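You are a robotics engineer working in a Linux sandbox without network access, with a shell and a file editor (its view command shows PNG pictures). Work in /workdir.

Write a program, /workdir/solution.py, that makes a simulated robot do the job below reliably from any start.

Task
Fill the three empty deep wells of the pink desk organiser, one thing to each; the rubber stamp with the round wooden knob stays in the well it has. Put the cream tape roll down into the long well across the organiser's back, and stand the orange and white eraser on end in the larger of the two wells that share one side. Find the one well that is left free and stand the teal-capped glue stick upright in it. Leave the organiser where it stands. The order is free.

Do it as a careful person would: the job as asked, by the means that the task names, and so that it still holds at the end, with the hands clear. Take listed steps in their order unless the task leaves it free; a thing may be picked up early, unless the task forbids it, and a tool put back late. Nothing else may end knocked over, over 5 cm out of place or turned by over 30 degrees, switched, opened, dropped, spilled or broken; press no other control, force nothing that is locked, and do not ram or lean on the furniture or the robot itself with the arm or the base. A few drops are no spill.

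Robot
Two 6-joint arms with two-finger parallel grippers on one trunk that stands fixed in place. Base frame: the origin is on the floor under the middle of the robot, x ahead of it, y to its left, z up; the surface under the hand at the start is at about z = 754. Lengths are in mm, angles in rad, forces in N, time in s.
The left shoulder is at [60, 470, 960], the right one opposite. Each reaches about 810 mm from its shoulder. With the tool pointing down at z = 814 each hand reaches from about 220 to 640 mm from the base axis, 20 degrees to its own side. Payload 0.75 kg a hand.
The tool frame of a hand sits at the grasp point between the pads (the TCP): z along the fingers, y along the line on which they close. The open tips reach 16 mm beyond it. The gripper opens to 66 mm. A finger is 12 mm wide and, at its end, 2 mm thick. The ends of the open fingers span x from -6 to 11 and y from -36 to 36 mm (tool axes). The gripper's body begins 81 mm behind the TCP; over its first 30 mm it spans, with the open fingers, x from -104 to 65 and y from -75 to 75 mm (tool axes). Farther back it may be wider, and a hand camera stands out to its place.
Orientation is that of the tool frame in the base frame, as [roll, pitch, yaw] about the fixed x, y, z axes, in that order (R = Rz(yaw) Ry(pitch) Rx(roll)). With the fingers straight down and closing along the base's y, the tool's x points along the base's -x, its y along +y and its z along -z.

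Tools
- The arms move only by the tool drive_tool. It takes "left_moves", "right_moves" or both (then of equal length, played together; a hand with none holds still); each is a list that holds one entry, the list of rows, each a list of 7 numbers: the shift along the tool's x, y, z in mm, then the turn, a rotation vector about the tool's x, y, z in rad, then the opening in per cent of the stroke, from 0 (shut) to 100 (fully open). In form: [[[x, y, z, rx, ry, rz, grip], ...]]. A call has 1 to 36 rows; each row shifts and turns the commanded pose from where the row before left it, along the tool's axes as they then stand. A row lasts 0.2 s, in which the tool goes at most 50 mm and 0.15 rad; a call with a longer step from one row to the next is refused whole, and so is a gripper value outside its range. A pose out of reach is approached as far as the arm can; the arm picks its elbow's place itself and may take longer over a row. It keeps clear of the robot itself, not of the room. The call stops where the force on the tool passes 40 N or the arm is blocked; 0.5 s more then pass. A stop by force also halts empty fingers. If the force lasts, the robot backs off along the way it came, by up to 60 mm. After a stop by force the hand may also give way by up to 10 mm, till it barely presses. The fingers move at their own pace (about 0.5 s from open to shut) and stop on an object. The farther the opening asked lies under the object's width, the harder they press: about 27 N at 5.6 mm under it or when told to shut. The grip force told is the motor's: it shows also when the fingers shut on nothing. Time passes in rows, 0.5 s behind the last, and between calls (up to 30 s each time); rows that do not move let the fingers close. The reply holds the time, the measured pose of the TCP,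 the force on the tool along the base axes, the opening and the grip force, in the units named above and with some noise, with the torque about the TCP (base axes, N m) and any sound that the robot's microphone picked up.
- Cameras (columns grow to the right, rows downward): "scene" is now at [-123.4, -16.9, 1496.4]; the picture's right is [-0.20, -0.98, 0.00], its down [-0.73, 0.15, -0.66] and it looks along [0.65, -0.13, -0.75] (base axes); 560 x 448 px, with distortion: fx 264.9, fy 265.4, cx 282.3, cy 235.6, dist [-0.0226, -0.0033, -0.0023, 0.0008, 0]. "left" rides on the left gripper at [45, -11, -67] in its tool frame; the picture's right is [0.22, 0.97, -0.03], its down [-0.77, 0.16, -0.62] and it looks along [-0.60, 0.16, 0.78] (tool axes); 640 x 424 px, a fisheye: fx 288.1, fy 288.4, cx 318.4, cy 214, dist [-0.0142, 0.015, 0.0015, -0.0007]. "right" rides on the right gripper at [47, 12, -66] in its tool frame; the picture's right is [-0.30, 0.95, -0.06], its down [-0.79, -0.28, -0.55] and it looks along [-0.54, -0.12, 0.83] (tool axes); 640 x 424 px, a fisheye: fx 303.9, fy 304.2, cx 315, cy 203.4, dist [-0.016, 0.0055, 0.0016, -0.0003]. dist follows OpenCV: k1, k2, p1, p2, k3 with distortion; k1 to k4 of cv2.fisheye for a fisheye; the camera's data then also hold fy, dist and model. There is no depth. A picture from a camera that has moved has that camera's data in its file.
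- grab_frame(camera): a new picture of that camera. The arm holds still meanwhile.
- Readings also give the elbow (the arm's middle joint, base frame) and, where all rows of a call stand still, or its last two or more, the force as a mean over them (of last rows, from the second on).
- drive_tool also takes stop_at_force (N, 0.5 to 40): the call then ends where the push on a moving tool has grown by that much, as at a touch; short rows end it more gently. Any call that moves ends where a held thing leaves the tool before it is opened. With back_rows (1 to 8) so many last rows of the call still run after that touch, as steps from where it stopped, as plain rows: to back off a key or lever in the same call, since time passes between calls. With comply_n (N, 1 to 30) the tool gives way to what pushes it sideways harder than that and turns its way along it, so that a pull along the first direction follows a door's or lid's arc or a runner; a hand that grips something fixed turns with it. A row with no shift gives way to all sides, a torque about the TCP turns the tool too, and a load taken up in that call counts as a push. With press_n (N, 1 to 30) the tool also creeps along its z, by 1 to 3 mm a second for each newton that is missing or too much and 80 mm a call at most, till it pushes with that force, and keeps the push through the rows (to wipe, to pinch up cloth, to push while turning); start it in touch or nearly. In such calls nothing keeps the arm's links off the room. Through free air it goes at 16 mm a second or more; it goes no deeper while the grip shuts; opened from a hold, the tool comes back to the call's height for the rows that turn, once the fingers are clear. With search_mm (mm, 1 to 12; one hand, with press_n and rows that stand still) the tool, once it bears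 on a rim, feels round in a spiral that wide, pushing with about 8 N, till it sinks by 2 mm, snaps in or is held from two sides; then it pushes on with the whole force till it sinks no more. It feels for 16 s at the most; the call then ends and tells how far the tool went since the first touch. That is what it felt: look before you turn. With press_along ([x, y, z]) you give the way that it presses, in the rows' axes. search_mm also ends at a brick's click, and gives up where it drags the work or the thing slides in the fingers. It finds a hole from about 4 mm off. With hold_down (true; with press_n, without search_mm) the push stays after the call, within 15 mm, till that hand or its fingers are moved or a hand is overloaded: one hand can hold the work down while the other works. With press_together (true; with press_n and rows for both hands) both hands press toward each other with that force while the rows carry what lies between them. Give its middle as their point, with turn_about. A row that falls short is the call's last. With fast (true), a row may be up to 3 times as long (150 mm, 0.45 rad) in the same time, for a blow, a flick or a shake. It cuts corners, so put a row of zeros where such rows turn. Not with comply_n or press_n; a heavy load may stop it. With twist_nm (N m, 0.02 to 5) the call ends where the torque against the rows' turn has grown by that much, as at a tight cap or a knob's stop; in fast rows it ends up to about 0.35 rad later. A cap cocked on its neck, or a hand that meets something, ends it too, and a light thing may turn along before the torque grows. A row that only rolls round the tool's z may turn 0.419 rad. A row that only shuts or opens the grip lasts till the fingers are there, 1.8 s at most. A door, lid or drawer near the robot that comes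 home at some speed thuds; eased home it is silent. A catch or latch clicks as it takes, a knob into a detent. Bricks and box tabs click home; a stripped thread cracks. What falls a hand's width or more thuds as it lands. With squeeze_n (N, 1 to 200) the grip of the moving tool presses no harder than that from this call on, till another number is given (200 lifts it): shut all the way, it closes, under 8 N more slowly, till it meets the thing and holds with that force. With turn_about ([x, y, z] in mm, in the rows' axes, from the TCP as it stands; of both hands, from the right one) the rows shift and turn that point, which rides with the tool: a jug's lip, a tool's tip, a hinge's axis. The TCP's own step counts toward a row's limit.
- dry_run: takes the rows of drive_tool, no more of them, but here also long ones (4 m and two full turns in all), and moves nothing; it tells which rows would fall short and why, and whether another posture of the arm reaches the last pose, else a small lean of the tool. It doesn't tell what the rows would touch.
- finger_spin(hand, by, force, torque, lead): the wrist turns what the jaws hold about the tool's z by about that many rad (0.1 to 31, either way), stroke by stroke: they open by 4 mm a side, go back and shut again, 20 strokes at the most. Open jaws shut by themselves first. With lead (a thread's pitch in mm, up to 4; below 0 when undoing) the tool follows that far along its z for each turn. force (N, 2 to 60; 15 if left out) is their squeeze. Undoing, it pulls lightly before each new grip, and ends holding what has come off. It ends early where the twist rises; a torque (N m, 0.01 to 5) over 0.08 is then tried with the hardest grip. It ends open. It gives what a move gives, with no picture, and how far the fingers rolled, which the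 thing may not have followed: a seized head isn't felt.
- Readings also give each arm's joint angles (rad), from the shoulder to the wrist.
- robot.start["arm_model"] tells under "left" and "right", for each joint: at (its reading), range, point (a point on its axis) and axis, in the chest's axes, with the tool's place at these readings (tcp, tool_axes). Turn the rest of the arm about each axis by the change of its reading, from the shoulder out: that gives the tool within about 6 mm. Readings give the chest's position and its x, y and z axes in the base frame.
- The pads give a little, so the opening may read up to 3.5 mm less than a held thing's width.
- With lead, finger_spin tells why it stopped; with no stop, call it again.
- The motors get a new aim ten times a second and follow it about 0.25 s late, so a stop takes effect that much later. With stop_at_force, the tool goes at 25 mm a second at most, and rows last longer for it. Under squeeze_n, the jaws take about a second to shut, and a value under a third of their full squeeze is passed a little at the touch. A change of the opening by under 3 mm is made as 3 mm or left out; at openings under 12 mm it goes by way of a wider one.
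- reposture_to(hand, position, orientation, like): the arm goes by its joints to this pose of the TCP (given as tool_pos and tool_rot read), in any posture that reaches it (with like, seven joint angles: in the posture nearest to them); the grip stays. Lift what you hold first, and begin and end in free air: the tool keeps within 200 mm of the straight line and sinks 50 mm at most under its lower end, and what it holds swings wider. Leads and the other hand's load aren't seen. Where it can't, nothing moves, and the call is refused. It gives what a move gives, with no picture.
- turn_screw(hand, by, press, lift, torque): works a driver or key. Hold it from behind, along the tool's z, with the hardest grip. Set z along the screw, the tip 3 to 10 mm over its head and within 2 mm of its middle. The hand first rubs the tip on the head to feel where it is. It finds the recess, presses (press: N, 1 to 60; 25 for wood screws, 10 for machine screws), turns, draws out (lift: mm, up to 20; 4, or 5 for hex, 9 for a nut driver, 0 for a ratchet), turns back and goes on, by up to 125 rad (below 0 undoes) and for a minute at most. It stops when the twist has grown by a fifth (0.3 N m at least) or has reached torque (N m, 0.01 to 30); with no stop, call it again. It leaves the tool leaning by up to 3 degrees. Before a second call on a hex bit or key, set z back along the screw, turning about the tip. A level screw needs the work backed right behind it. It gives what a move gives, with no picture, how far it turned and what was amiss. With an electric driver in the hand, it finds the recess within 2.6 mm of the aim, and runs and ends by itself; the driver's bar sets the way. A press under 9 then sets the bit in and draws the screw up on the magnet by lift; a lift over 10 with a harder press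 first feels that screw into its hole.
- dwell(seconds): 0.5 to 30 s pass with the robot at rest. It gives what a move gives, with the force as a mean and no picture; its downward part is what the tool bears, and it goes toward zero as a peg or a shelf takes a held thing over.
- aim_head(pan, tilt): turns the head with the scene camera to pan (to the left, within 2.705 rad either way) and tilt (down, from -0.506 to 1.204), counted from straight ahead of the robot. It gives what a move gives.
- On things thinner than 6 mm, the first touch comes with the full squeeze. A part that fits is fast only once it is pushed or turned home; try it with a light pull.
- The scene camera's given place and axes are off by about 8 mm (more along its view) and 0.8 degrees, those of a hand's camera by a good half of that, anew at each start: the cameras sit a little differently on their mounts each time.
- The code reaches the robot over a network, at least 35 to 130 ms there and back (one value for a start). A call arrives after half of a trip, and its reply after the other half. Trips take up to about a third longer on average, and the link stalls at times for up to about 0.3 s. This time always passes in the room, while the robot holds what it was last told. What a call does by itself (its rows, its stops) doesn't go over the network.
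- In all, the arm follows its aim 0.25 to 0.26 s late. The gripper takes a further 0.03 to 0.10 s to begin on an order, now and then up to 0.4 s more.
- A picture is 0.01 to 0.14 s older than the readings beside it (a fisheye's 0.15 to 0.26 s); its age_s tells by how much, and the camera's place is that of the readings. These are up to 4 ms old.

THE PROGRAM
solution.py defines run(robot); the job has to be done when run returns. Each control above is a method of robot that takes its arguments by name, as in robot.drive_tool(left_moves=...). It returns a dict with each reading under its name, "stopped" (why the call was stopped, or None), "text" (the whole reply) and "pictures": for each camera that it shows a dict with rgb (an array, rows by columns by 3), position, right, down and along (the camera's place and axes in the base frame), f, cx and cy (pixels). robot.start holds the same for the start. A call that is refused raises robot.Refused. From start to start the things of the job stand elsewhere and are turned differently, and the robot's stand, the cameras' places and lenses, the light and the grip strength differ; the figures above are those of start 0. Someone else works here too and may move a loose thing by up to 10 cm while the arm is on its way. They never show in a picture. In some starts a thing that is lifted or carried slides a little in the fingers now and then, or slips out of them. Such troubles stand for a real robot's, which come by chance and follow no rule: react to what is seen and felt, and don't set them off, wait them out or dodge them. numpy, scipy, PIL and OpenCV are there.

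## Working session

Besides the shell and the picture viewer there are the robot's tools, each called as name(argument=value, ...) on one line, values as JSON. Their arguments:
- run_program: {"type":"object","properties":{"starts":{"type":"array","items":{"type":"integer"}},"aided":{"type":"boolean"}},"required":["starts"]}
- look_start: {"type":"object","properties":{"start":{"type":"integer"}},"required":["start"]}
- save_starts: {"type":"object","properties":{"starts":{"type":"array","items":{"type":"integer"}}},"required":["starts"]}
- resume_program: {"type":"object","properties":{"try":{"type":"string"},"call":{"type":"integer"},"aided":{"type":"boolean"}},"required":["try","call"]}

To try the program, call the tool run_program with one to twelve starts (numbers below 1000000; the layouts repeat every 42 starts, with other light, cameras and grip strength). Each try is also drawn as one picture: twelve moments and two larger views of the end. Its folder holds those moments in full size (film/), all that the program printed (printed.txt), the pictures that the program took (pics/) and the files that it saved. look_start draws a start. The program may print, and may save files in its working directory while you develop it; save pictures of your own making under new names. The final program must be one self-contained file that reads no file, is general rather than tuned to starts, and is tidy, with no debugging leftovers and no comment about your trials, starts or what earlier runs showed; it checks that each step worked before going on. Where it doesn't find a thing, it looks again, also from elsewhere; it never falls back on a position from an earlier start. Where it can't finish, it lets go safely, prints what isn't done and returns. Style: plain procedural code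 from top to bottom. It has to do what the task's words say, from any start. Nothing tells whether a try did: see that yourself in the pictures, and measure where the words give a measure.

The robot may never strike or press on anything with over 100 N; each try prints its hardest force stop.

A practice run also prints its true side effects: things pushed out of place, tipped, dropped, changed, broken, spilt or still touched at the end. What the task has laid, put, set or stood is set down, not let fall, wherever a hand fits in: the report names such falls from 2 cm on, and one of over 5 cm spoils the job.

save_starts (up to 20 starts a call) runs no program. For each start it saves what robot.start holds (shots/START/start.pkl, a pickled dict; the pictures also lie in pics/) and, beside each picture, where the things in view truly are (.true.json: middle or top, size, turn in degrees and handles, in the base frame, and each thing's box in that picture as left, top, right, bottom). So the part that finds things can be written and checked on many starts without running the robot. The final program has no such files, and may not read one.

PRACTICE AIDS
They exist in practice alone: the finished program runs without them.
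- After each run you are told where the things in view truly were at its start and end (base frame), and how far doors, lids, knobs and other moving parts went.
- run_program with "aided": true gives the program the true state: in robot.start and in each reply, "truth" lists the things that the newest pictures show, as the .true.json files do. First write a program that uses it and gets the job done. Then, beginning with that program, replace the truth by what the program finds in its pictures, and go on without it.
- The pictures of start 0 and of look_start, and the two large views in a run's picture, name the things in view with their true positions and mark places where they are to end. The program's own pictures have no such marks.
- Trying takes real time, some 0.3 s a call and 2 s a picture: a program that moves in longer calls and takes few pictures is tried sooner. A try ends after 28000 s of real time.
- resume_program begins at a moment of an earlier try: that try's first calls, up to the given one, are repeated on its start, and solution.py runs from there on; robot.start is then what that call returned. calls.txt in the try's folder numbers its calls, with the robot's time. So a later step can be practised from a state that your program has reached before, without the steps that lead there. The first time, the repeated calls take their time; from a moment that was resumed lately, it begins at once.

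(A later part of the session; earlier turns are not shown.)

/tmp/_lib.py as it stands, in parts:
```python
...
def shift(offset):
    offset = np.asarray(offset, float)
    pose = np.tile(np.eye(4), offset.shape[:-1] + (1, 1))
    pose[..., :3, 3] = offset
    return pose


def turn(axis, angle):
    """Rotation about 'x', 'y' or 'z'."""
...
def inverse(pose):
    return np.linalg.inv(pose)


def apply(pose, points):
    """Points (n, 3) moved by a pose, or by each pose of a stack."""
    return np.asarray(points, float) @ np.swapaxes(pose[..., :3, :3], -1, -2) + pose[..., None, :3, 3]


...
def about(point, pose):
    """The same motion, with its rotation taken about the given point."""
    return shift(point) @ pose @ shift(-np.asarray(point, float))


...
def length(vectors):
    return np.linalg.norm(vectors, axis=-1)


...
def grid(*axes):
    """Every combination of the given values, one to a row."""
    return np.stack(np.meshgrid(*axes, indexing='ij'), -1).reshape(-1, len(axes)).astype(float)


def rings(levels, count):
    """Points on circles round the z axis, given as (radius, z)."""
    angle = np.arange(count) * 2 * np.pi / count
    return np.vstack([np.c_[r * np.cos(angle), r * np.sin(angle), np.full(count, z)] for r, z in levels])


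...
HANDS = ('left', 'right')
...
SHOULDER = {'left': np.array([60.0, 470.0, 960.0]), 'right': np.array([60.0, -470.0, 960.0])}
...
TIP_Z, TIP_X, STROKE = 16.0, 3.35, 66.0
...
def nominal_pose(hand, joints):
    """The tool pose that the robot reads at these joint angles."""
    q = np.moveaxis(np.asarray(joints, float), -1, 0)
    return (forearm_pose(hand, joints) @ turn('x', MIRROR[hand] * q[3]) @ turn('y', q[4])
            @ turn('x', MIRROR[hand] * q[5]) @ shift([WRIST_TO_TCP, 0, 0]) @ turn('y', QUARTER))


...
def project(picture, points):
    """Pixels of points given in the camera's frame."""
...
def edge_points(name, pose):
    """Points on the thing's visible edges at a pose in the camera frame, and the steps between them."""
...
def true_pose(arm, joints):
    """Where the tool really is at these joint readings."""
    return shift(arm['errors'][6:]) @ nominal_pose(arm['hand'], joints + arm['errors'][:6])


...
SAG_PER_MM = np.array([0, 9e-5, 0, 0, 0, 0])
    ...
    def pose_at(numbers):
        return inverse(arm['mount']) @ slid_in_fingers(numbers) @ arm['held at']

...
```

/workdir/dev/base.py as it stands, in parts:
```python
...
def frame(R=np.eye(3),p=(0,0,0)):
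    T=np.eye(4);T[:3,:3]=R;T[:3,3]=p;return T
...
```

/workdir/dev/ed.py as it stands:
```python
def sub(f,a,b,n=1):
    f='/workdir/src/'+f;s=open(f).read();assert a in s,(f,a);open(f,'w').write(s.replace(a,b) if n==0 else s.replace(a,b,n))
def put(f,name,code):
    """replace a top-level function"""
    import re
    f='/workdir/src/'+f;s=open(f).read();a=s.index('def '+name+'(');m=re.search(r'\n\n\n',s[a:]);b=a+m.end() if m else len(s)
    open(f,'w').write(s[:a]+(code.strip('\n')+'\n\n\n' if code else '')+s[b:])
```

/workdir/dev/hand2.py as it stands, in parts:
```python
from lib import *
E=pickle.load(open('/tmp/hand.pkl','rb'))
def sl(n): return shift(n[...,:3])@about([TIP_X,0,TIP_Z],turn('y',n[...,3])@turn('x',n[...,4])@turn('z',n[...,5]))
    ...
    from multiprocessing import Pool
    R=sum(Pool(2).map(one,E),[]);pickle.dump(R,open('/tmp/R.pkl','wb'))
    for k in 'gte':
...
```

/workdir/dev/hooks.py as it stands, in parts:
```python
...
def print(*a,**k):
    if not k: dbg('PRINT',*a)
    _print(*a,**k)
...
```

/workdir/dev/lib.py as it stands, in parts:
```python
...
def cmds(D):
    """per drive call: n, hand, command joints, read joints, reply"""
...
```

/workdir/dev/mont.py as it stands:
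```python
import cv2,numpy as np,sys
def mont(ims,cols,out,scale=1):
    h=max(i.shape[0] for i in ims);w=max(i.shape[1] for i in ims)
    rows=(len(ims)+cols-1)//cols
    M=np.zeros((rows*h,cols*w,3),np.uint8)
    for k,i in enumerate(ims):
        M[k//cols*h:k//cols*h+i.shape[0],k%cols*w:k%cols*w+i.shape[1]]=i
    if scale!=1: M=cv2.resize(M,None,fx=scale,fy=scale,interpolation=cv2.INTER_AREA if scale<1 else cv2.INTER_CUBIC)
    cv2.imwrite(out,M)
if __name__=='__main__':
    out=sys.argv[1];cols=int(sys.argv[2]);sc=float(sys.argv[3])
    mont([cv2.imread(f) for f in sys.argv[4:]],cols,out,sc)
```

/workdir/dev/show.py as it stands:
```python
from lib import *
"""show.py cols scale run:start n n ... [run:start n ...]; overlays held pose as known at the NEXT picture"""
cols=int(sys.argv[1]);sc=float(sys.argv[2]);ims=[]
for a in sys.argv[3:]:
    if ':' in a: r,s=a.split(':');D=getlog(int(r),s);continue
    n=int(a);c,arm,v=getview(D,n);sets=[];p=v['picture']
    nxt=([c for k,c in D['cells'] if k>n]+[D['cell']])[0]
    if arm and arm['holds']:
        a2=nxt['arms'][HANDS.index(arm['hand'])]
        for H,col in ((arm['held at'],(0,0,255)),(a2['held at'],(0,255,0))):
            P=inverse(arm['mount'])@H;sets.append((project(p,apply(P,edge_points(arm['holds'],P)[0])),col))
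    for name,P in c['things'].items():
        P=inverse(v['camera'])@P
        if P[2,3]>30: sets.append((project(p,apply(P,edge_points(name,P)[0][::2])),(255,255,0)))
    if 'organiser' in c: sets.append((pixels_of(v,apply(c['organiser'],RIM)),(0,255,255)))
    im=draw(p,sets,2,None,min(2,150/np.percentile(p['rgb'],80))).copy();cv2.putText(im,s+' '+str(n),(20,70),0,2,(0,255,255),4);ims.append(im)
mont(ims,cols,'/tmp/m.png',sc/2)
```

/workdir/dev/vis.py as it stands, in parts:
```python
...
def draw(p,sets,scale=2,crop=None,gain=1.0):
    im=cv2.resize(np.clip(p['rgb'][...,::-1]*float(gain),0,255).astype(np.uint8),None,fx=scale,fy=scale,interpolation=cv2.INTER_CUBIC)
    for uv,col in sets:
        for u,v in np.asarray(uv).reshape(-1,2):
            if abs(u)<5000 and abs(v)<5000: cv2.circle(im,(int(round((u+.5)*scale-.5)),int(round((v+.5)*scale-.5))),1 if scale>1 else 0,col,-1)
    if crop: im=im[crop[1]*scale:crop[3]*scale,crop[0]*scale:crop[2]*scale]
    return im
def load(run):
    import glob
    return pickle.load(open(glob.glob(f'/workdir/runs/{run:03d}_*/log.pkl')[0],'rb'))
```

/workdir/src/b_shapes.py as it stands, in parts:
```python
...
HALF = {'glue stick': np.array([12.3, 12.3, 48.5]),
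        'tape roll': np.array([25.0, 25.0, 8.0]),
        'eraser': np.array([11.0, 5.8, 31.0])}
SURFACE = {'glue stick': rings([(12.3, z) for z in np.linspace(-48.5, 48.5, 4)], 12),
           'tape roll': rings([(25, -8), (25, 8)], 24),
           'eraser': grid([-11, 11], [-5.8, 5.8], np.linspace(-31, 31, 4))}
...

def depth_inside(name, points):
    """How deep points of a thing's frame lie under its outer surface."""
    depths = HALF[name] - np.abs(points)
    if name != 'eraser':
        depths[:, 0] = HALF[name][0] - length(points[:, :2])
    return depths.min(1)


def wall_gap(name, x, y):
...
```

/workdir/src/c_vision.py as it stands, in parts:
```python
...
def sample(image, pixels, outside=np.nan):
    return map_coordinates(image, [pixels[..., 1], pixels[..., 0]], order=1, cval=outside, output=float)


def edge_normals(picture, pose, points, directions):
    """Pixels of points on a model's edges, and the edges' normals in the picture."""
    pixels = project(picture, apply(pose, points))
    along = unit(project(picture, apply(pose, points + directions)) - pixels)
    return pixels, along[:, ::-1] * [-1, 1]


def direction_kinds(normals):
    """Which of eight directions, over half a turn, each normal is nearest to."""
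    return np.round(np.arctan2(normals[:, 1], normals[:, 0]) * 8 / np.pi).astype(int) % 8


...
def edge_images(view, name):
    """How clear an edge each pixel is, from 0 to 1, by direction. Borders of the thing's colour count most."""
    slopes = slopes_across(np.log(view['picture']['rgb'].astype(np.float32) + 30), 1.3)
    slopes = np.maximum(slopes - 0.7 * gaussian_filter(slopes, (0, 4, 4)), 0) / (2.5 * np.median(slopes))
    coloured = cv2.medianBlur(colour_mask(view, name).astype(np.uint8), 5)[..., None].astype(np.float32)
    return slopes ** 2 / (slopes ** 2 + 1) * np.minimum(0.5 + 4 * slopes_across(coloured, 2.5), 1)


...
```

```bash
cd /workdir/dev && export OMP_NUM_THREADS=1; cat > hand3.py <<'E'
from lib import *
E=pickle.load(open('/tmp/hand.pkl','rb'));R={r[0]:r for r in pickle.load(open('/tmp/R.pkl','rb'))}
ims=[]
for want in sys.argv[1:]:
    for ep in E:
        for tag,arm,v in ep:
            if tag==want.replace('/',' '):
                sets=[];p=v['picture']
                for H,col in ((ep[0][1]['held at'],(0,0,255)),(R[tag][8],(0,255,0))):
                    P=inverse(arm['mount'])@H;sets.append((project(p,apply(P,edge_points(arm['holds'],P)[0])),col))
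                im=draw(p,sets,2,None,min(2,150/np.percentile(p['rgb'],80))).copy()[100:800,300:1000].copy();cv2.putText(im,tag,(20,50),0,1.5,(0,255,255),3);ims.append(im);print(tag,np.round(R[tag][2:7],2),R[tag][7].round(2))
mont(ims,3,'/tmp/m.png',.6)
E
python3 hand3.py 12:54/135 12:54/139 12:60/62 12:60/129 12:60/137 10:0/228
```

```text
12:54 135 [ 0.91  0.26 26.82  0.3  23.48] [-20.19   0.35  14.67   0.21   0.    -0.  ]
12:54 139 [ 0.88  0.22 25.61  0.5  27.82] [-19.3    0.12  13.69   0.21   0.01   0.  ]
12:60 62 [0.79 0.28 8.48 0.42 8.58] [ 1.09  0.84  4.3   0.15  0.01 -0.01]
12:60 129 [ 0.65  0.03  4.02  0.04 15.24] [-2.82 -0.23  2.78  0.   -0.    0.  ]
12:60 137 [ 0.81  0.36  9.78  0.32 10.72] [ 2.29  0.12 -4.27  0.17  0.    0.  ]
10:0 228 [0.77 0.21 6.45 0.27 6.28] [ 2.25  0.52 -2.86  0.05  0.    0.01]
```

View /tmp/m.png

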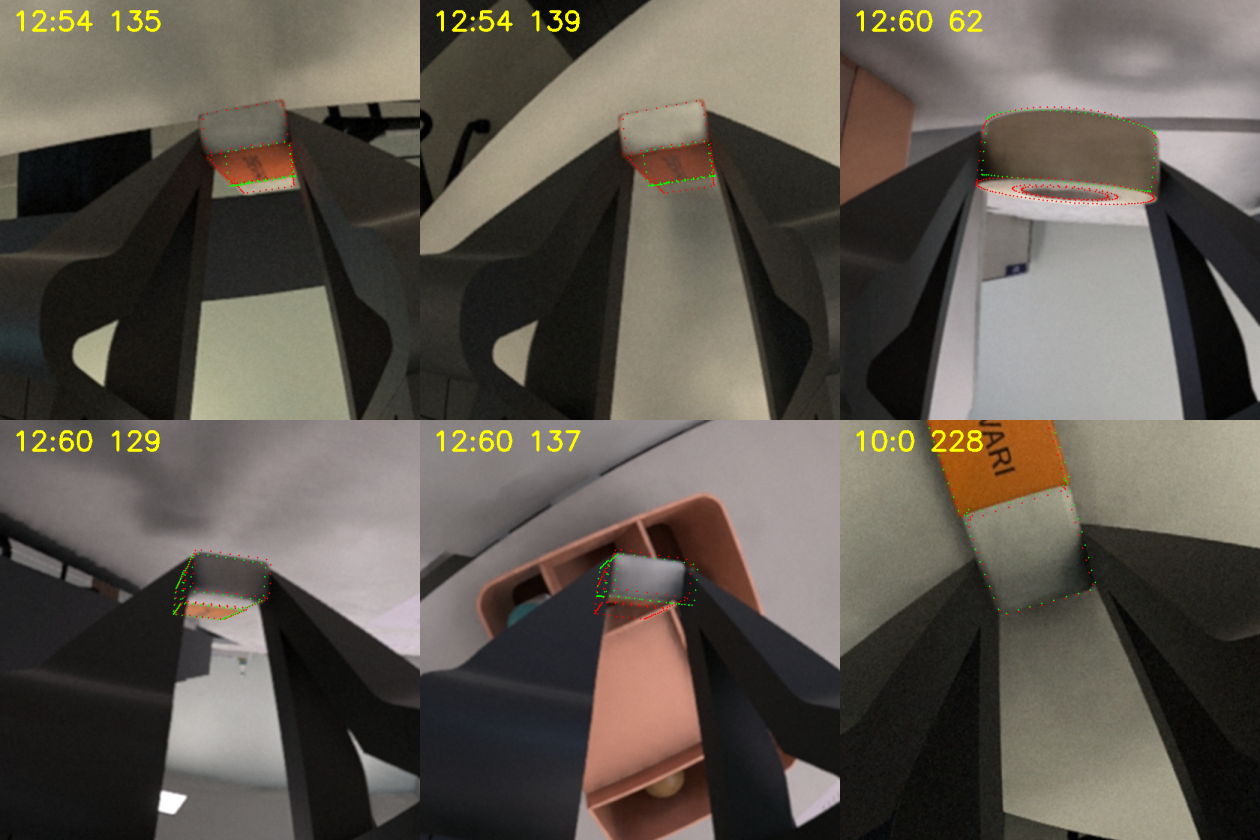

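```bash
cd /workdir/dev && export OMP_NUM_THREADS=1; cat > /tmp/e.py <<'E'
from ed import *
put('b_shapes.py','depth_inside','''
def depth_inside(name, points):
    """How deep points of a thing's frame lie under its outer surface."""
    depths = HALF[name] - np.abs(points)
    if name != 'eraser':
        depths[..., 0] = HALF[name][0] - length(points[..., :2])
    return depths.min(-1)
''')
put('c_vision.py','track','''
def edge_clarity(view, name, edges, pose):
    """How clear the picture's edge is in each small patch that an edge of the thing crosses."""
    points, directions = edge_points(name, pose)
    points = np.vstack(np.linspace(points - directions / 2, points + directions / 2, 8))
    pixels, normals = edge_normals(view['picture'], pose, points, np.tile(directions, (8, 1)))
    used = sample(view['robot'].astype(float), pixels, 1.0) == 0
    u, v = pixels[used].round().astype(int).T
    patches = np.unique(u // 5 * 1000 + v // 5, return_inverse=True)[1]
    clarity = np.zeros(patches.max(initial=0) + 1)
    np.maximum.at(clarity, patches, edges[direction_kinds(normals[used]), v, u])
    return clarity


def track(view, name, pose_at, spread):
    """Finds the numbers of pose_at, near 0 within their spread, that put the thing's edges on the picture's.

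    pose_at gives poses in the camera frame. Also gives how clear the edges are there, patch by patch.
    """
    picture, edges = view['picture'], edge_images(view, name)
    chance, best = np.random.default_rng(0), np.zeros((1, len(spread)))
    for count, scale, reach in ((7000, 1, 11), (3000, 0.2, 7), (2000, 0.1, 3), (1000, 0.05, 1), (600, 0.03, 1)):
        points, directions = edge_points(name, pose_at(best[0]))
        pixels, normals = edge_normals(picture, pose_at(best[0]), points, directions)
        used = np.flatnonzero(sample(view['robot'].astype(float), pixels, 1.0) == 0)[::1 + reach // 6]
        if len(used) < 8:
            break
        weights = length(project(picture, apply(pose_at(best[0]), points + directions)) - pixels)[used]
        images = np.array([cv2.blur(cv2.dilate(image, np.ones((reach, reach))), (reach, reach)) for image in edges])
        images[:, view['robot']] = images[:, [0, -1]] = images[..., [0, -1]] = 0.3
        first, second, third = best[chance.integers(len(best), size=(3, count))]
        noise = chance.normal(0, spread, first.shape) * scale * chance.random((count, 1)) ** 0.5
        tried = np.vstack([best, first + noise + (second - third) * chance.random((count, 1)) ** 3])
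        pixels = project(picture, apply(pose_at(tried), points[used]).astype(np.float32))
        u, v = np.clip(pixels, 0, np.array(edges.shape[:0:-1]) - 1).round().astype(int).T
        scores = np.average(images[direction_kinds(normals[used])[:, None], v, u], 0, weights)
        best = tried[np.argsort(0.02 * length(tried / spread) - scores)[:count // 60]]
    return best[0], edge_clarity(view, name, edges, pose_at(best[0]))
''')
E
python3 - < /tmp/e.py
cat > hand2.py <<'E'
from lib import *
E=pickle.load(open('/tmp/hand.pkl','rb'))
def sl(n): return shift(n[...,:3])@about([TIP_X,0,TIP_Z],turn('y',n[...,3])@turn('x',n[...,4])@turn('z',n[...,5]))
W=[11,.8,11,.22,.015,.015];TI=[.7,.7,.7,.012,.012,.012]
PADS=grid([-1.5,8.2],[0],[TIP_Z-8,TIP_Z])
def dist(name,A,B):
    a,b=apply(A,SURFACE[name]),apply(B,SURFACE[name] if name!='tape roll' else rings([(25,-8),(25,8)],200))
    return length(a-b).max() if name!='tape roll' else length(a[:,None]-b).min(1).max()
def mk(name,C,H):
    def f(n):
        P=sl(n)@H;ok=depth_inside(name,apply(inverse(P),PADS)).max(-1)>-1
        return C@np.where(ok[...,None,None],P,H)
    return f
def one(ep):
    rng=np.random.default_rng(1);H=ep[0][1]['held at'];R=[];S=lambda c:(c-.3).sum()
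    for tag,arm,v in ep:
        name=arm['holds'];C=inverse(arm['mount']);t=time.time()
        n,sc=track(v,name,mk(name,C,H),W);t=time.time()-t;P=sl(n)@H
        n1,s1=track(v,name,mk(name,C,H),TI)
        up=true_pose(arm,arm['joints'])[2,:3]*[1,0,1]
        H2=sl(np.r_[up*rng.uniform(6,15),rng.normal(0,.12),0,0])@H
        n2,s2=track(v,name,mk(name,C,H2),W);s3=track(v,name,mk(name,C,H2),TI)[1]
        R.append((tag,name[0],sc.mean(),S(s1)/S(sc),dist(name,P,H),S(s3)/S(s2),dist(name,sl(n2)@H2,H),n,P,sl(n2)@H2,s1.mean(),s3.mean(),t))
    return R
if __name__=='__main__':
    from multiprocessing import Pool
    R=sum(Pool(2).map(one,E),[]);pickle.dump(R,open('/tmp/R.pkl','wb'))
    for k in 'gte':
        A=np.array([r[2:7]+r[10:] for r in R if r[1]==k]);print(k,len(A));print(np.percentile(A,[0,10,50,90,100],0).T.round(2))
    for r in R:
        if r[3]<.87 or r[6]>8: print(r[0],r[1],np.round(r[2:7]+r[10:12],2),(r[7][:4]*[1,1,1,57]).round(1))
E
time python3 hand2.py
```

```text
g 46
[[ 0.56  0.61  0.67  0.91  0.93]
 [ 0.13  0.24  0.92  1.    1.07]
 [ 0.41  1.    3.65 17.53 18.54]
 [-0.33 -0.02  0.18  0.66  1.  ]
 [ 0.66  1.44  3.83 12.09 27.95]
 [ 0.36  0.41  0.63  0.86  0.93]
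 [ 0.19  0.29  0.37  0.59  0.66]
 [ 0.21  0.22  0.23  0.25  0.33]]
t 76
[[ 0.47  0.53  0.69  0.91  0.98]
 [ 0.46  0.6   0.93  1.02  1.55]
 [ 0.38  0.62  1.43  5.98  8.8 ]
 [-1.16 -0.5   0.05  0.42  0.72]
 [ 0.56  0.7   1.49  7.61  9.27]
 [ 0.39  0.47  0.65  0.9   0.93]
 [ 0.08  0.15  0.32  0.49  0.71]
 [ 0.21  0.25  0.27  0.3   0.34]]
e 56
[[ 0.43  0.71  0.79  0.85  0.87]
 [-0.04  0.76  0.95  1.03  1.59]
 [ 0.52  0.77  2.39  7.86 16.25]
 [-0.86  0.13  0.41  0.82  1.16]
 [ 0.49  1.23  2.58 14.37 18.4 ]
 [ 0.3   0.58  0.74  0.84  0.87]
 [ 0.22  0.36  0.5   0.61  0.74]
 [ 0.18  0.19  0.21  0.24  0.26]]
10:0 189 e [0.81 0.86 3.61 0.44 4.35 0.77 0.51] [ 1.1 -0.1 -0.2  3.2]
10:0 228 e [0.77 0.55 6.45 0.43 7.17 0.56 0.5 ] [ 2.3  0.5 -2.9  3. ]
10:0 231 e [0.81 0.57 6.51 0.76 6.07 0.59 0.66] [ 2.2  0.3 -3.2  2.8]
10:0 233 e [0.78 0.48 6.1  0.87 5.51 0.54 0.74] [ 2.1  0.3 -3.1  2.5]
10:1 39 g [ 0.63  0.85  2.16 -0.33  2.07  0.58  0.19] [-0.7  0.4  1.9  0.5]
10:1 81 t [ 0.7   0.81  1.62 -0.38  2.97  0.63  0.16] [ 0.9  0.  -1.  -0.4]
10:1 225 e [ 0.77  1.03  1.47  1.15 18.4   0.78  0.56] [-0.5 -0.2  1.1  1. ]
11:0 72 t [0.8  0.81 1.56 0.17 1.58 0.71 0.38] [ 0.7  0.  -1.  -0.6]
11:0 74 t [0.8  0.81 2.4  0.48 2.25 0.69 0.53] [ 1.1 -0.  -1.   2.2]
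11:12 38 g [0.61 0.84 3.26 0.04 2.58 0.56 0.32] [ 2.   0.2 -2.3 -0.6]
11:12 41 g [0.6  0.82 3.07 0.12 2.93 0.53 0.33] [ 0.8  0.1 -0.9  1.2]
11:12 75 t [ 0.62  0.75  1.46 -0.04  1.62  0.54  0.29] [ 0.5  0.3 -1.   0.7]
11:12 77 t [0.61 0.54 2.28 0.38 2.45 0.46 0.4 ] [ 0.8 -0.  -1.7 -0.8]
11:12 79 t [ 0.59  0.71  5.98 -0.55  9.27  0.5   0.14] [-0.4  0.2  5.3  1.4]
11:27 43 g [ 0.67  0.89  1.44  0.23 14.16  0.64  0.37] [ 0.3 -0.2 -1.1 -0.8]
11:29 37 g [ 0.93  0.95  5.14  0.36 27.95  0.85  0.47] [-0.4 -0.1 -0.8 -3. ]
11:29 67 t [ 0.78  0.87  1.4  -0.22  1.61  0.72  0.21] [ 0.7  0.1 -0.7 -0.7]
11:29 69 t [0.81 0.67 1.56 0.3  1.7  0.65 0.44] [ 0.6  0.  -0.7 -1.2]
11:29 72 t [ 0.72  0.8   1.08 -0.34  1.2   0.65  0.15] [ 0.7  0.  -0.6 -0.2]
11:29 93 t [0.62 0.8  0.98 0.14 1.53 0.56 0.35] [ 0.2  0.1 -0.7  0.4]
11:29 98 t [ 0.61  0.68  1.45 -0.42  1.38  0.51  0.17] [ 0.4  0.1 -1.2 -0.5]
12:42 74 t [ 0.78  0.53  5.89 -0.26  6.52  0.55  0.18] [-1.4  0.1  5.4  0.6]
12:42 76 t [ 0.83  0.86  5.62 -0.16  5.4   0.75  0.22] [-1.3  0.   5.3  0.4]
12:42 79 t [ 0.79  0.75  5.98 -0.27  7.9   0.66  0.18] [-1.6  0.1  5.4 -0.8]
12:42 98 t [0.9  0.67 4.88 0.34 4.83 0.72 0.54] [ 3.1  0.   3.7 -1.4]
12:42 99 t [0.93 0.67 4.97 0.3  4.29 0.72 0.49] [ 2.8  0.   4.1 -0.5]
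12:42 101 t [0.87 0.66 4.83 0.25 4.91 0.69 0.49] [ 2.8 -0.1  3.9 -0.7]
12:42 104 t [0.85 0.85 4.17 0.17 2.61 0.7  0.4 ] [-1.7  0.1  2.5 -3.9]
12:54 45 g [0.63 0.91 8.09 0.3  8.22 0.6  0.4 ] [-0.2  0.4 -0.9  5.1]
12:54 54 g [ 0.63  0.81  5.81 -0.03  6.87  0.56  0.29] [-0.2 -0.1 -1.4 -3.9]
12:54 85 t [ 0.56  0.46  2.16 -0.32  1.99  0.42  0.23] [ 1.2 -0.  -1.7  0.2]
12:54 88 t [0.5  0.48 3.34 0.2  4.24 0.4  0.34] [ 1.   0.1 -1.2 -3.5]
12:54 89 t [ 0.49  0.53  2.49 -1.16  2.78  0.4   0.08] [ 1.1  0.2 -1.1 -1.8]
12:54 91 t [ 0.53  0.67  2.78 -0.79  3.83  0.46  0.11] [ 1.1 -0.  -1.3 -2.2]
12:54 97 t [ 0.48  0.49  1.89 -1.02  1.54  0.39  0.12] [ 1.2  0.1 -0.9 -0.7]
12:54 135 e [ 0.84  1.59 16.25  0.56 16.16  0.68  0.5 ] [-13.4   0.2   4.4  12.9]
12:54 139 e [ 0.85  1.28 15.69  0.26 14.95  0.66  0.35] [-12.9   0.4   3.9  13. ]
12:54 141 e [ 0.85  1.4  15.54  0.89 15.38  0.66  0.53] [-12.8  -0.5   3.9  12.9]
12:54 144 e [ 0.83  1.52 15.89  0.71 15.56  0.67  0.47] [-13.1   0.1   4.3  12.6]
12:54 165 e [0.86 0.8  3.09 0.11 3.87 0.76 0.36] [ 0.5  0.1 -3.  -0.3]
12:54 193 e [0.71 0.79 2.65 0.48 2.96 0.64 0.53] [-0.4  0.1 -2.2  0.6]
12:54 194 e [0.71 0.78 3.08 0.5  3.15 0.64 0.5 ] [-0.7  0.1 -2.   1.4]
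12:54 196 e [0.74 0.85 3.39 0.36 2.87 0.69 0.46] [-0.3  0.2 -2.5  1.2]
12:54 198 e [0.75 0.81 2.81 0.36 3.03 0.68 0.47] [-0.7  0.1 -2.   1.1]
12:54 200 e [0.73 0.85 2.38 0.3  2.96 0.68 0.43] [-0.4  0.  -2.1  0.3]
12:60 62 t [ 0.76  1.55  8.48 -0.07  8.67  0.67  0.26] [1.1 0.8 4.3 8.8]
12:60 65 t [0.75 1.37 8.8  0.32 8.72 0.6  0.36] [1.5 0.6 5.4 9.1]
12:60 66 t [0.77 1.26 8.72 0.57 8.67 0.6  0.45] [1.5 0.7 5.3 9. ]
12:60 129 e [ 0.65  1.08  4.02  1.16 15.25  0.65  0.53] [-2.8 -0.2  2.8  0.2]
12:60 132 e [ 0.43 -0.03  4.49 -0.86 13.79  0.3   0.24] [-2.  -0.   2.   3.4]
12:60 134 e [ 0.43 -0.04  4.52 -0.04 12.06  0.3   0.3 ] [-2.2 -0.   2.2  3.1]
12:60 137 e [ 0.73  0.75  9.78  0.95 10.53  0.47  0.55] [ 2.3  0.1 -4.3  9.4]
12:60 140 e [ 0.76  0.77  9.21  0.59 13.39  0.52  0.47] [ 2.2 -0.6 -4.4  8.8]
12:65 67 t [ 0.51  0.61  2.15 -0.43  1.97  0.44  0.22] [ 0.6 -0.  -1.7 -0.7]
12:65 70 t [ 0.65  0.55  3.85 -0.24  4.69  0.5   0.21] [ 0.7 -0.2 -2.8 -2. ]
12:65 72 t [ 0.69  0.59  2.81 -0.39  2.86  0.53  0.15] [ 1.  -0.1 -2.3  0.5]
12:65 75 t [ 0.65  0.62  3.05 -0.32  4.09  0.52  0.18] [ 0.7 -0.  -2.5 -1. ]
12:69 56 g [ 0.71  0.15 17.21  0.61  8.03  0.36  0.5 ] [11.5  0.4 11.4  3. ]
12:69 59 g [ 0.8   0.26 18.31  0.29 18.24  0.42  0.43] [10.5  0.8 13.4  5.4]
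12:69 60 g [ 0.79  0.22 17.86  0.84 11.8   0.4   0.54] [10.6  0.7 12.8  4.7]
12:69 62 g [ 0.79  0.13 18.43  0.58 12.09  0.36  0.46] [10.7  0.7 13.1  5.6]
12:69 63 g [ 0.79  0.14 18.54  1.   12.09  0.36  0.56] [10.8  0.5 12.6  5.9]
12:69 65 g [ 0.79  0.19 18.5   0.59 11.84  0.39  0.48] [10.8  0.4 12.4  6. ]
12:71 39 g [ 0.84  0.9   7.9   0.7  22.74  0.77  0.6 ] [-1.  -0.  -1.4 -4.3]
12:71 40 g [0.85 0.83 7.41 0.82 7.85 0.75 0.63] [-1.1 -0.1 -0.8 -4.1]
12:71 42 g [0.9  0.86 6.65 0.45 7.02 0.75 0.5 ] [-0.8 -0.  -1.5 -3.5]
12:71 64 t [0.81 0.79 2.27 0.21 2.27 0.7  0.4 ] [ 0.6  0.  -1.4 -1.6]
12:71 66 t [0.6  0.73 7.73 0.07 8.02 0.51 0.32] [-1.4  0.2  5.3 -5. ]
12:71 67 t [ 0.61  0.7   7.69 -0.5   7.51  0.51  0.15] [-1.4  0.1  5.6 -4.3]
12:71 69 t [ 0.66  0.79  6.94 -0.5   7.71  0.59  0.12] [-1.4  0.1  5.8 -2.2]
12:71 147 e [0.74 0.84 1.76 0.15 1.51 0.69 0.36] [-1.1 -0.2 -0.1  1.7]
12:71 149 e [0.72 0.81 2.6  0.84 2.45 0.65 0.64] [-1.7 -0.2  0.9  1.3]
real	1m39.157s
user	2m42.871s
sys	0m9.533s
```

```bash
cd /workdir/dev && export OMP_NUM_THREADS=1; cat > /tmp/t.py <<'E'
from lib import *
rows=[]
for f in sorted(glob.glob('/workdir/runs/01[012]_*/log.pkl')):
    D=pickle.load(open(f,'rb'));prev={};pd={}
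    for n,h,Q,q,rep in cmds(D):
        tip=lambda j:apply(nominal_pose(h,j),[[0,0,16]])[0]
        if h in prev:
            dc=tip(Q[-1])-tip(Q[0]);dm=tip(q)-tip(prev[h][0]);F=np.array(rep[h+'_force'])
            if rep[h+'_grasp_force']>10 and dc[2]<-3 and length(dm[:2])<25 and dm[2]>-110:
                rows.append((f.split('/')[-2],n,dc.round(0),dm.round(0),'lag',(tip(q)-tip(Q[-1])).round(0),'F',F.round(0),(F-prev[h][1]).round(0)))
        prev[h]=(q,np.array(rep[h+'_force']))
ok=[r for r in rows if '69' not in r[0]]
print(len(ok));print('Fz',np.percentile([r[7][2] for r in ok],[0,5,25,50,75,90,95,98,100]))
print('lagz',np.percentile([r[5][2] for r in ok],[0,5,25,50,75,90,95,98,100]))
for r in rows:
    if r[7][2]>=10: print(*r)
E
python3 - < /tmp/t.py
```

```text
202
Fz [-7.   -1.95  4.    5.    6.    7.    8.95 15.92 22.  ]
lagz [-18.     1.     4.     6.     7.     9.    10.95  20.9   58.  ]
011_start12 81 [-0. -0. -7.] [ 0. -1. -3.] lag [ 1. -3.  9.] F [-8. 12. 12.] [ 1. -1.  6.]
011_start12 82 [-0.  1. -4.] [ 0. -0. -0.] lag [ 1. -4. 12.] F [-6.  6. 16.] [ 1. -6.  4.]
011_start12 83 [-1.  2. -4.] [ 0. -0. -0.] lag [ 2. -6. 16.] F [-6.  3. 21.] [-0. -3.  4.]
012_start42 45 [  0.   2. -13.] [ -0.  -1. -12.] lag [ 2. -3.  8.] F [ 9. -8. 11.] [ 9. -7.  6.]
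012_start54 49 [  2.   3. -13.] [ 2. -2. -4.] lag [ 1. -4. 15.] F [-3.  1. 10.] [-2. -2.  7.]
012_start54 50 [-2.  3. -9.] [1. 0. 0.] lag [ 4. -6. 24.] F [ 8. -9. 18.] [ 12. -10.   8.]
012_start54 51 [-3.  3. -9.] [-2.  1. -0.] lag [ 5. -8. 33.] F [ 11. -11.  22.] [ 2. -2.  3.]
012_start54 52 [-2.  2. -9.] [-1.  0. -0.] lag [  6. -10.  41.] F [-12.   6.  17.] [-22.  17.  -4.]
012_start69 64 [ -2.   2. -10.] [-0.  0. -0.] lag [ 6. -3. 30.] F [ 0.  0. 12.] [ 0. -2.  4.]
012_start69 66 [ -1.   2. -18.] [ 0. -0. -1.] lag [ 7. -6. 47.] F [-4.  6. 16.] [-4.  6.  4.]
012_start69 67 [ -1.   3. -17.] [-0.  0. -2.] lag [ 8. -8. 62.] F [ 1. -2. 24.] [ 5. -8.  8.]
012_start69 68 [  1.   5. -14.] [-0. -0. -4.] lag [  7. -13.  72.] F [-18.  21.  22.] [-19.  23.  -2.]
012_start69 73 [ -1.   3. -15.] [3. 0. 0.] lag [ 2. -4. 27.] F [  7. -12.  12.] [ 20. -28.  11.]
012_start69 74 [ -3.   2. -11.] [-1.  0. -0.] lag [ 4. -6. 37.] F [ 2. -2. 12.] [-6. 10.  1.]
012_start69 75 [ -2.   2. -10.] [-0.  0. -0.] lag [ 6. -8. 48.] F [ 1. -4. 17.] [-0. -2.  4.]
012_start69 76 [ -2.   2. -10.] [-1.  1. -1.] lag [  6. -10.  57.] F [-5.  5. 18.] [-6.  8.  2.]
012_start69 81 [ 1.  1. -8.] [ 1. -1.  0.] lag [  5. -10.  67.] F [-17.  19.  21.] [-9. 11. -1.]
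012_start69 82 [ -4.   3. -13.] [-1.  0. -3.] lag [  8. -13.  77.] F [ 4. -9. 28.] [ 22. -28.   7.]
012_start69 83 [ -2.   2. -20.] [ 1. -1. -3.] lag [ 11. -16.  94.] F [-6.  5. 32.] [-10.  14.   4.]
```

```bash
cd /workdir/dev && export OMP_NUM_THREADS=1; cat > /tmp/t.py <<'E'
from lib import *
B=[];Z=[]
for f in sorted(glob.glob('/workdir/runs/01[012]_*/log.pkl')):
    if '69' in f: continue
    D=pickle.load(open(f,'rb'));b={'left':[],'right':[]}
    for n,c in D['cells']:
        h=D['log'][n-1][1]['camera']
        if h=='scene':continue
        arm=c['arms'][HANDS.index(h)];path=arm['joints'][None]
        gripper = apply(nominal_pose(h, path), [[0, 0, -130]])[:, 0]
        lead = (path + arm['play'] * arm['way'] - length((gripper - SHOULDER[h])[:, :2])[:, None] * SAG_PER_MM)[0]
        B.append((arm['command']-lead)*1000);Z.append(nominal_pose(h,arm['command'])[:3,3]-nominal_pose(h,lead)[:3,3]);b[h].append(Z[-1][2])
    print(f[14:25],[(np.round(np.median(v),1),np.round(np.std(v),1)) for v in b.values() if v])
print(np.percentile(B,[1,10,50,90,99],0).round(1));print(np.percentile(Z,[1,10,50,90,99],0).round(1))
E
python3 - < /tmp/t.py | sed 's/np.float64//g'
```

```text
010_start0/ [((-11.2), (5.3)), ((-20.1), (5.8))]
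010_start1/ [((-14.3), (4.2)), ((-13.4), (5.0))]
011_start0/ [((-18.0), (5.6)), ((-19.8), (3.4))]
011_start12 [((-18.8), (5.2)), ((-21.2), (4.9))]
011_start27 [((-25.6), (6.5))]
011_start29 [((-15.4), (4.4))]
012_start42 [((-20.2), (5.6)), ((-18.3), (5.1))]
012_start54 [((-20.8), (5.6)), ((-19.2), (6.7))]
012_start60 [((-14.8), (4.6)), ((-22.9), (4.3))]
012_start65 [((-16.7), (5.2)), ((-18.5), (7.9))]
012_start71 [((-21.1), (6.3)), ((-20.8), (6.0))]
[[ -5.8  18.2 -11.9 -16.2 -18.4 -12.7]
 [ -2.6  25.6  -6.1  -9.4 -10.9  -6.4]
 [  0.5  33.5   1.8  -1.5  -3.1   0.2]
 [  2.9  44.1  11.    6.2   3.7   6.4]
 [  6.5  53.1  24.6  18.8   9.1  14.1]]
[[ -7.5  -6.  -32.9]
 [ -4.   -3.  -27.6]
 [ -1.    0.7 -18.4]
 [  1.8   4.3 -10.7]
 [  4.2   6.8  -7.5]]
```

```bash
cd /workdir/dev && export OMP_NUM_THREADS=1; python3 show.py 2 1 12:69 4 22 24; grep -h "organiser off" ../runs/01[12]*/debug.txt | awk '{print $4}' | sort | uniq -c | sort -k1 -n -r | head -5;  grep -h "seen" ../runs/01[12]*/debug.txt | grep -v "not seen" | python3 -c "
import sys,re
for l in sys.stdin:
    m=re.search(r'vs truth \[(.*?)\]',l)
    if m and max(abs(float(x)) for x in m.group(1).split())>12: print(l.strip())"
```

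```text
      6 0.5
      4 0.3
      3 1.5
      3 1.3
      3 0.1
[143] seen eraser [ 448.6 -133.5  758.9] up [ 0.  1. -0.] yaw 152 vs truth [ 3.7 22.3 -0.2] 0.6s
[154] seen eraser [ 448.7 -133.6  758.9] up [0. 1. 0.] yaw 152 vs truth [ 3.8 22.3 -0.2] 0.5s
[166] seen eraser [ 448.7 -133.8  758.9] up [ 0.  1. -0.] yaw 152 vs truth [ 3.8 22.1 -0.2] 0.6s
[179] seen eraser [ 448.7 -133.5  758.9] up [-0.  1.  0.] yaw 152 vs truth [ 3.8 22.4 -0.2] 0.5s
[191] seen eraser [ 448.7 -133.6  758.9] up [0. 1. 0.] yaw 152 vs truth [ 3.8 22.2 -0.2] 0.7s
[202] seen eraser [ 448.8 -133.6  758.9] up [-0.  1.  0.] yaw 152 vs truth [ 3.9 22.3 -0.2] 0.4s
[216] seen eraser [ 448.6 -133.4  758.9] up [-0.  1. -0.] yaw 152 vs truth [ 3.7 22.4 -0.2] 0.4s
[227] seen eraser [ 448.4 -133.7  758.9] up [0. 1. 0.] yaw 152 vs truth [ 3.5 22.2 -0.2] 0.5s
[24] seen tape roll [1004.4   12.6  747.9] up [ 0. -0.  1.] yaw 0 vs truth [723.2  45.8  -0. ] 0.2s
[24] seen eraser [ 307.7 -161.7  745.7] up [-0.  1. -0.] yaw 71 vs truth [18.4  1.6 -0.2] 0.2s
[24] seen tape roll [293.4 124.1 769.2] up [0. 1. 0.] yaw -166 vs truth [ 6.3 11.6 17. ] 0.3s
[4] seen tape roll [292.4 118.4 762. ] up [ 0. -0.  1.] yaw -0 vs truth [-15.6   3.5   0. ] 0.3s
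[4] seen eraser [ 470.2 -118.3  759.8] up [-0.  1.  0.] yaw 149 vs truth [ 7.2 14.8 -0.2] 0.3s
[24] seen tape roll [268.1  89.2 759.6] up [0. 0. 1.] yaw 0 vs truth [-13.3  -2.2   0. ] 0.2s
[24] seen eraser [ 443.  -142.4  757.4] up [0. 1. 0.] yaw 149 vs truth [ 6.7 14.2 -0.2] 0.2s
[24] seen eraser [ 583.7 -228.4  747. ] up [-0.  1.  0.] yaw -107 vs truth [204.2 -58.8  -0.2] 0.2s
[4] seen tape roll [261.9  85.2 762. ] up [-0. -0.  1.] yaw 0 vs truth [ -1.  -12.6   0. ] 0.3s
[24] seen tape roll [280.8  98.9 751.6] up [-0. -0.  1.] yaw 0 vs truth [ -6.1 -13.   -0. ] 0.3s
[24] seen eraser [ 360.8 -194.7  749.4] up [-0.  1.  0.] yaw -73 vs truth [ -9.1 -28.6  -0.2] 0.2s
[24] seen eraser [565.  -42.8 749.4] up [0. 1. 0.] yaw 101 vs truth [195.  123.3  -0.2] 0.3s
[91] seen eraser [ 358.  -179.4  749.4] up [-0.  1.  0.] yaw -168 vs truth [-11.5 -13.3  -0.2] 0.2s
```

View /tmp/m.png

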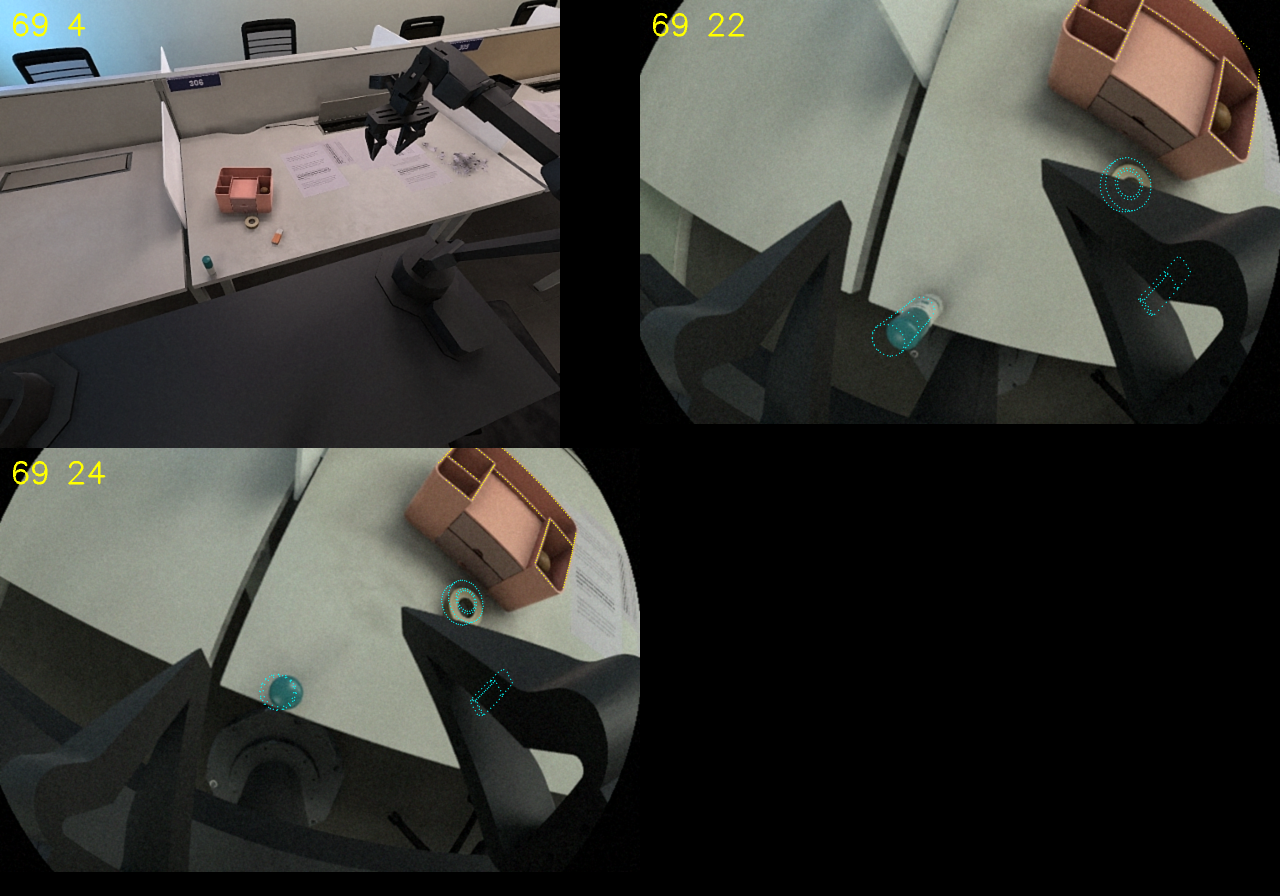

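```bash
cd /workdir/dev && export OMP_NUM_THREADS=1; grep -l "^\[91\] seen eraser" ../runs/*/debug.txt; grep -E "seen|PRINT|plan take|track desk" ../runs/012_start71/debug.txt | cut -c1-150 | tail -22; grep -c "organiser off None" ../runs/01[12]*/debug.txt; python3 show.py 2 1 12:71 91 
```

```text
../runs/012_start71/debug.txt
[83] not seen eraser
[83] PRINT Trying again: the eraser is not where it was
[91] seen eraser [ 358.  -179.4  749.4] up [-0.  1.  0.] yaw -168 vs truth [-11.5 -13.3  -0.2] 0.2s
[109] seen eraser [ 367.2 -176.   748.7] up [0. 1. 0.] yaw -169 vs truth [ 2.5 -3.2 -0.2] 0.1s
[109] plan take eraser left lean 40 2.6s
[112] seen eraser [ 367.7 -177.8  748.7] up [ 0.  1. -0.] yaw -167 vs truth [ 3.1 -5.  -0.2] 0.2s
[112] plan take eraser left lean 40 1.6s
[115] track desk [-0.3  0.3 -0.1 -0. ] 0.87
[119] track desk [-0.6  0.7  0.1  0. ] 0.96
[123] PRINT Trying again: the eraser slipped out of the fingers
[132] seen eraser [ 476.4 -142.9  748.7] up [-0.  1.  0.] yaw 129 vs truth [-10.3  -6.6  -0.2] 0.2s
[134] seen eraser [ 487.9 -136.6  748.7] up [0. 1. 0.] yaw 125 vs truth [ 1.1 -0.2 -0.2] 0.1s
[134] plan take eraser right lean -15 1.5s
[137] track desk [ 0.5 -0.9 -0.9 -0. ] 0.89
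[141] track desk [0.5 0.1 0.1 0. ] 0.76
[147] PRINT Trying again: the eraser slid in the fingers
[160] seen eraser [ 439.1 -112.7  748.7] up [-0.  1.  0.] yaw -121 vs truth [ 1.3 -1.4 -0.2] 0.2s
[160] plan take eraser left lean 40 1.4s
[163] seen eraser [ 440.6 -114.5  748.7] up [-0.  1.  0.] yaw -119 vs truth [ 2.9 -3.2 -0.2] 0.2s
[163] plan take eraser left lean 40 1.5s
[167] track desk [-0.4 -0.2 -0.1  0.1] 0.87
[172] track desk [-0.6  0.1  0.   0.1] 0.93
../runs/011_start0/debug.txt:0
../runs/011_start12/debug.txt:0
../runs/011_start27/debug.txt:0
../runs/011_start29/debug.txt:0
../runs/012_start42/debug.txt:0
../runs/012_start54/debug.txt:0
../runs/012_start60/debug.txt:0
../runs/012_start65/debug.txt:0
../runs/012_start69/debug.txt:0
../runs/012_start71/debug.txt:1
```

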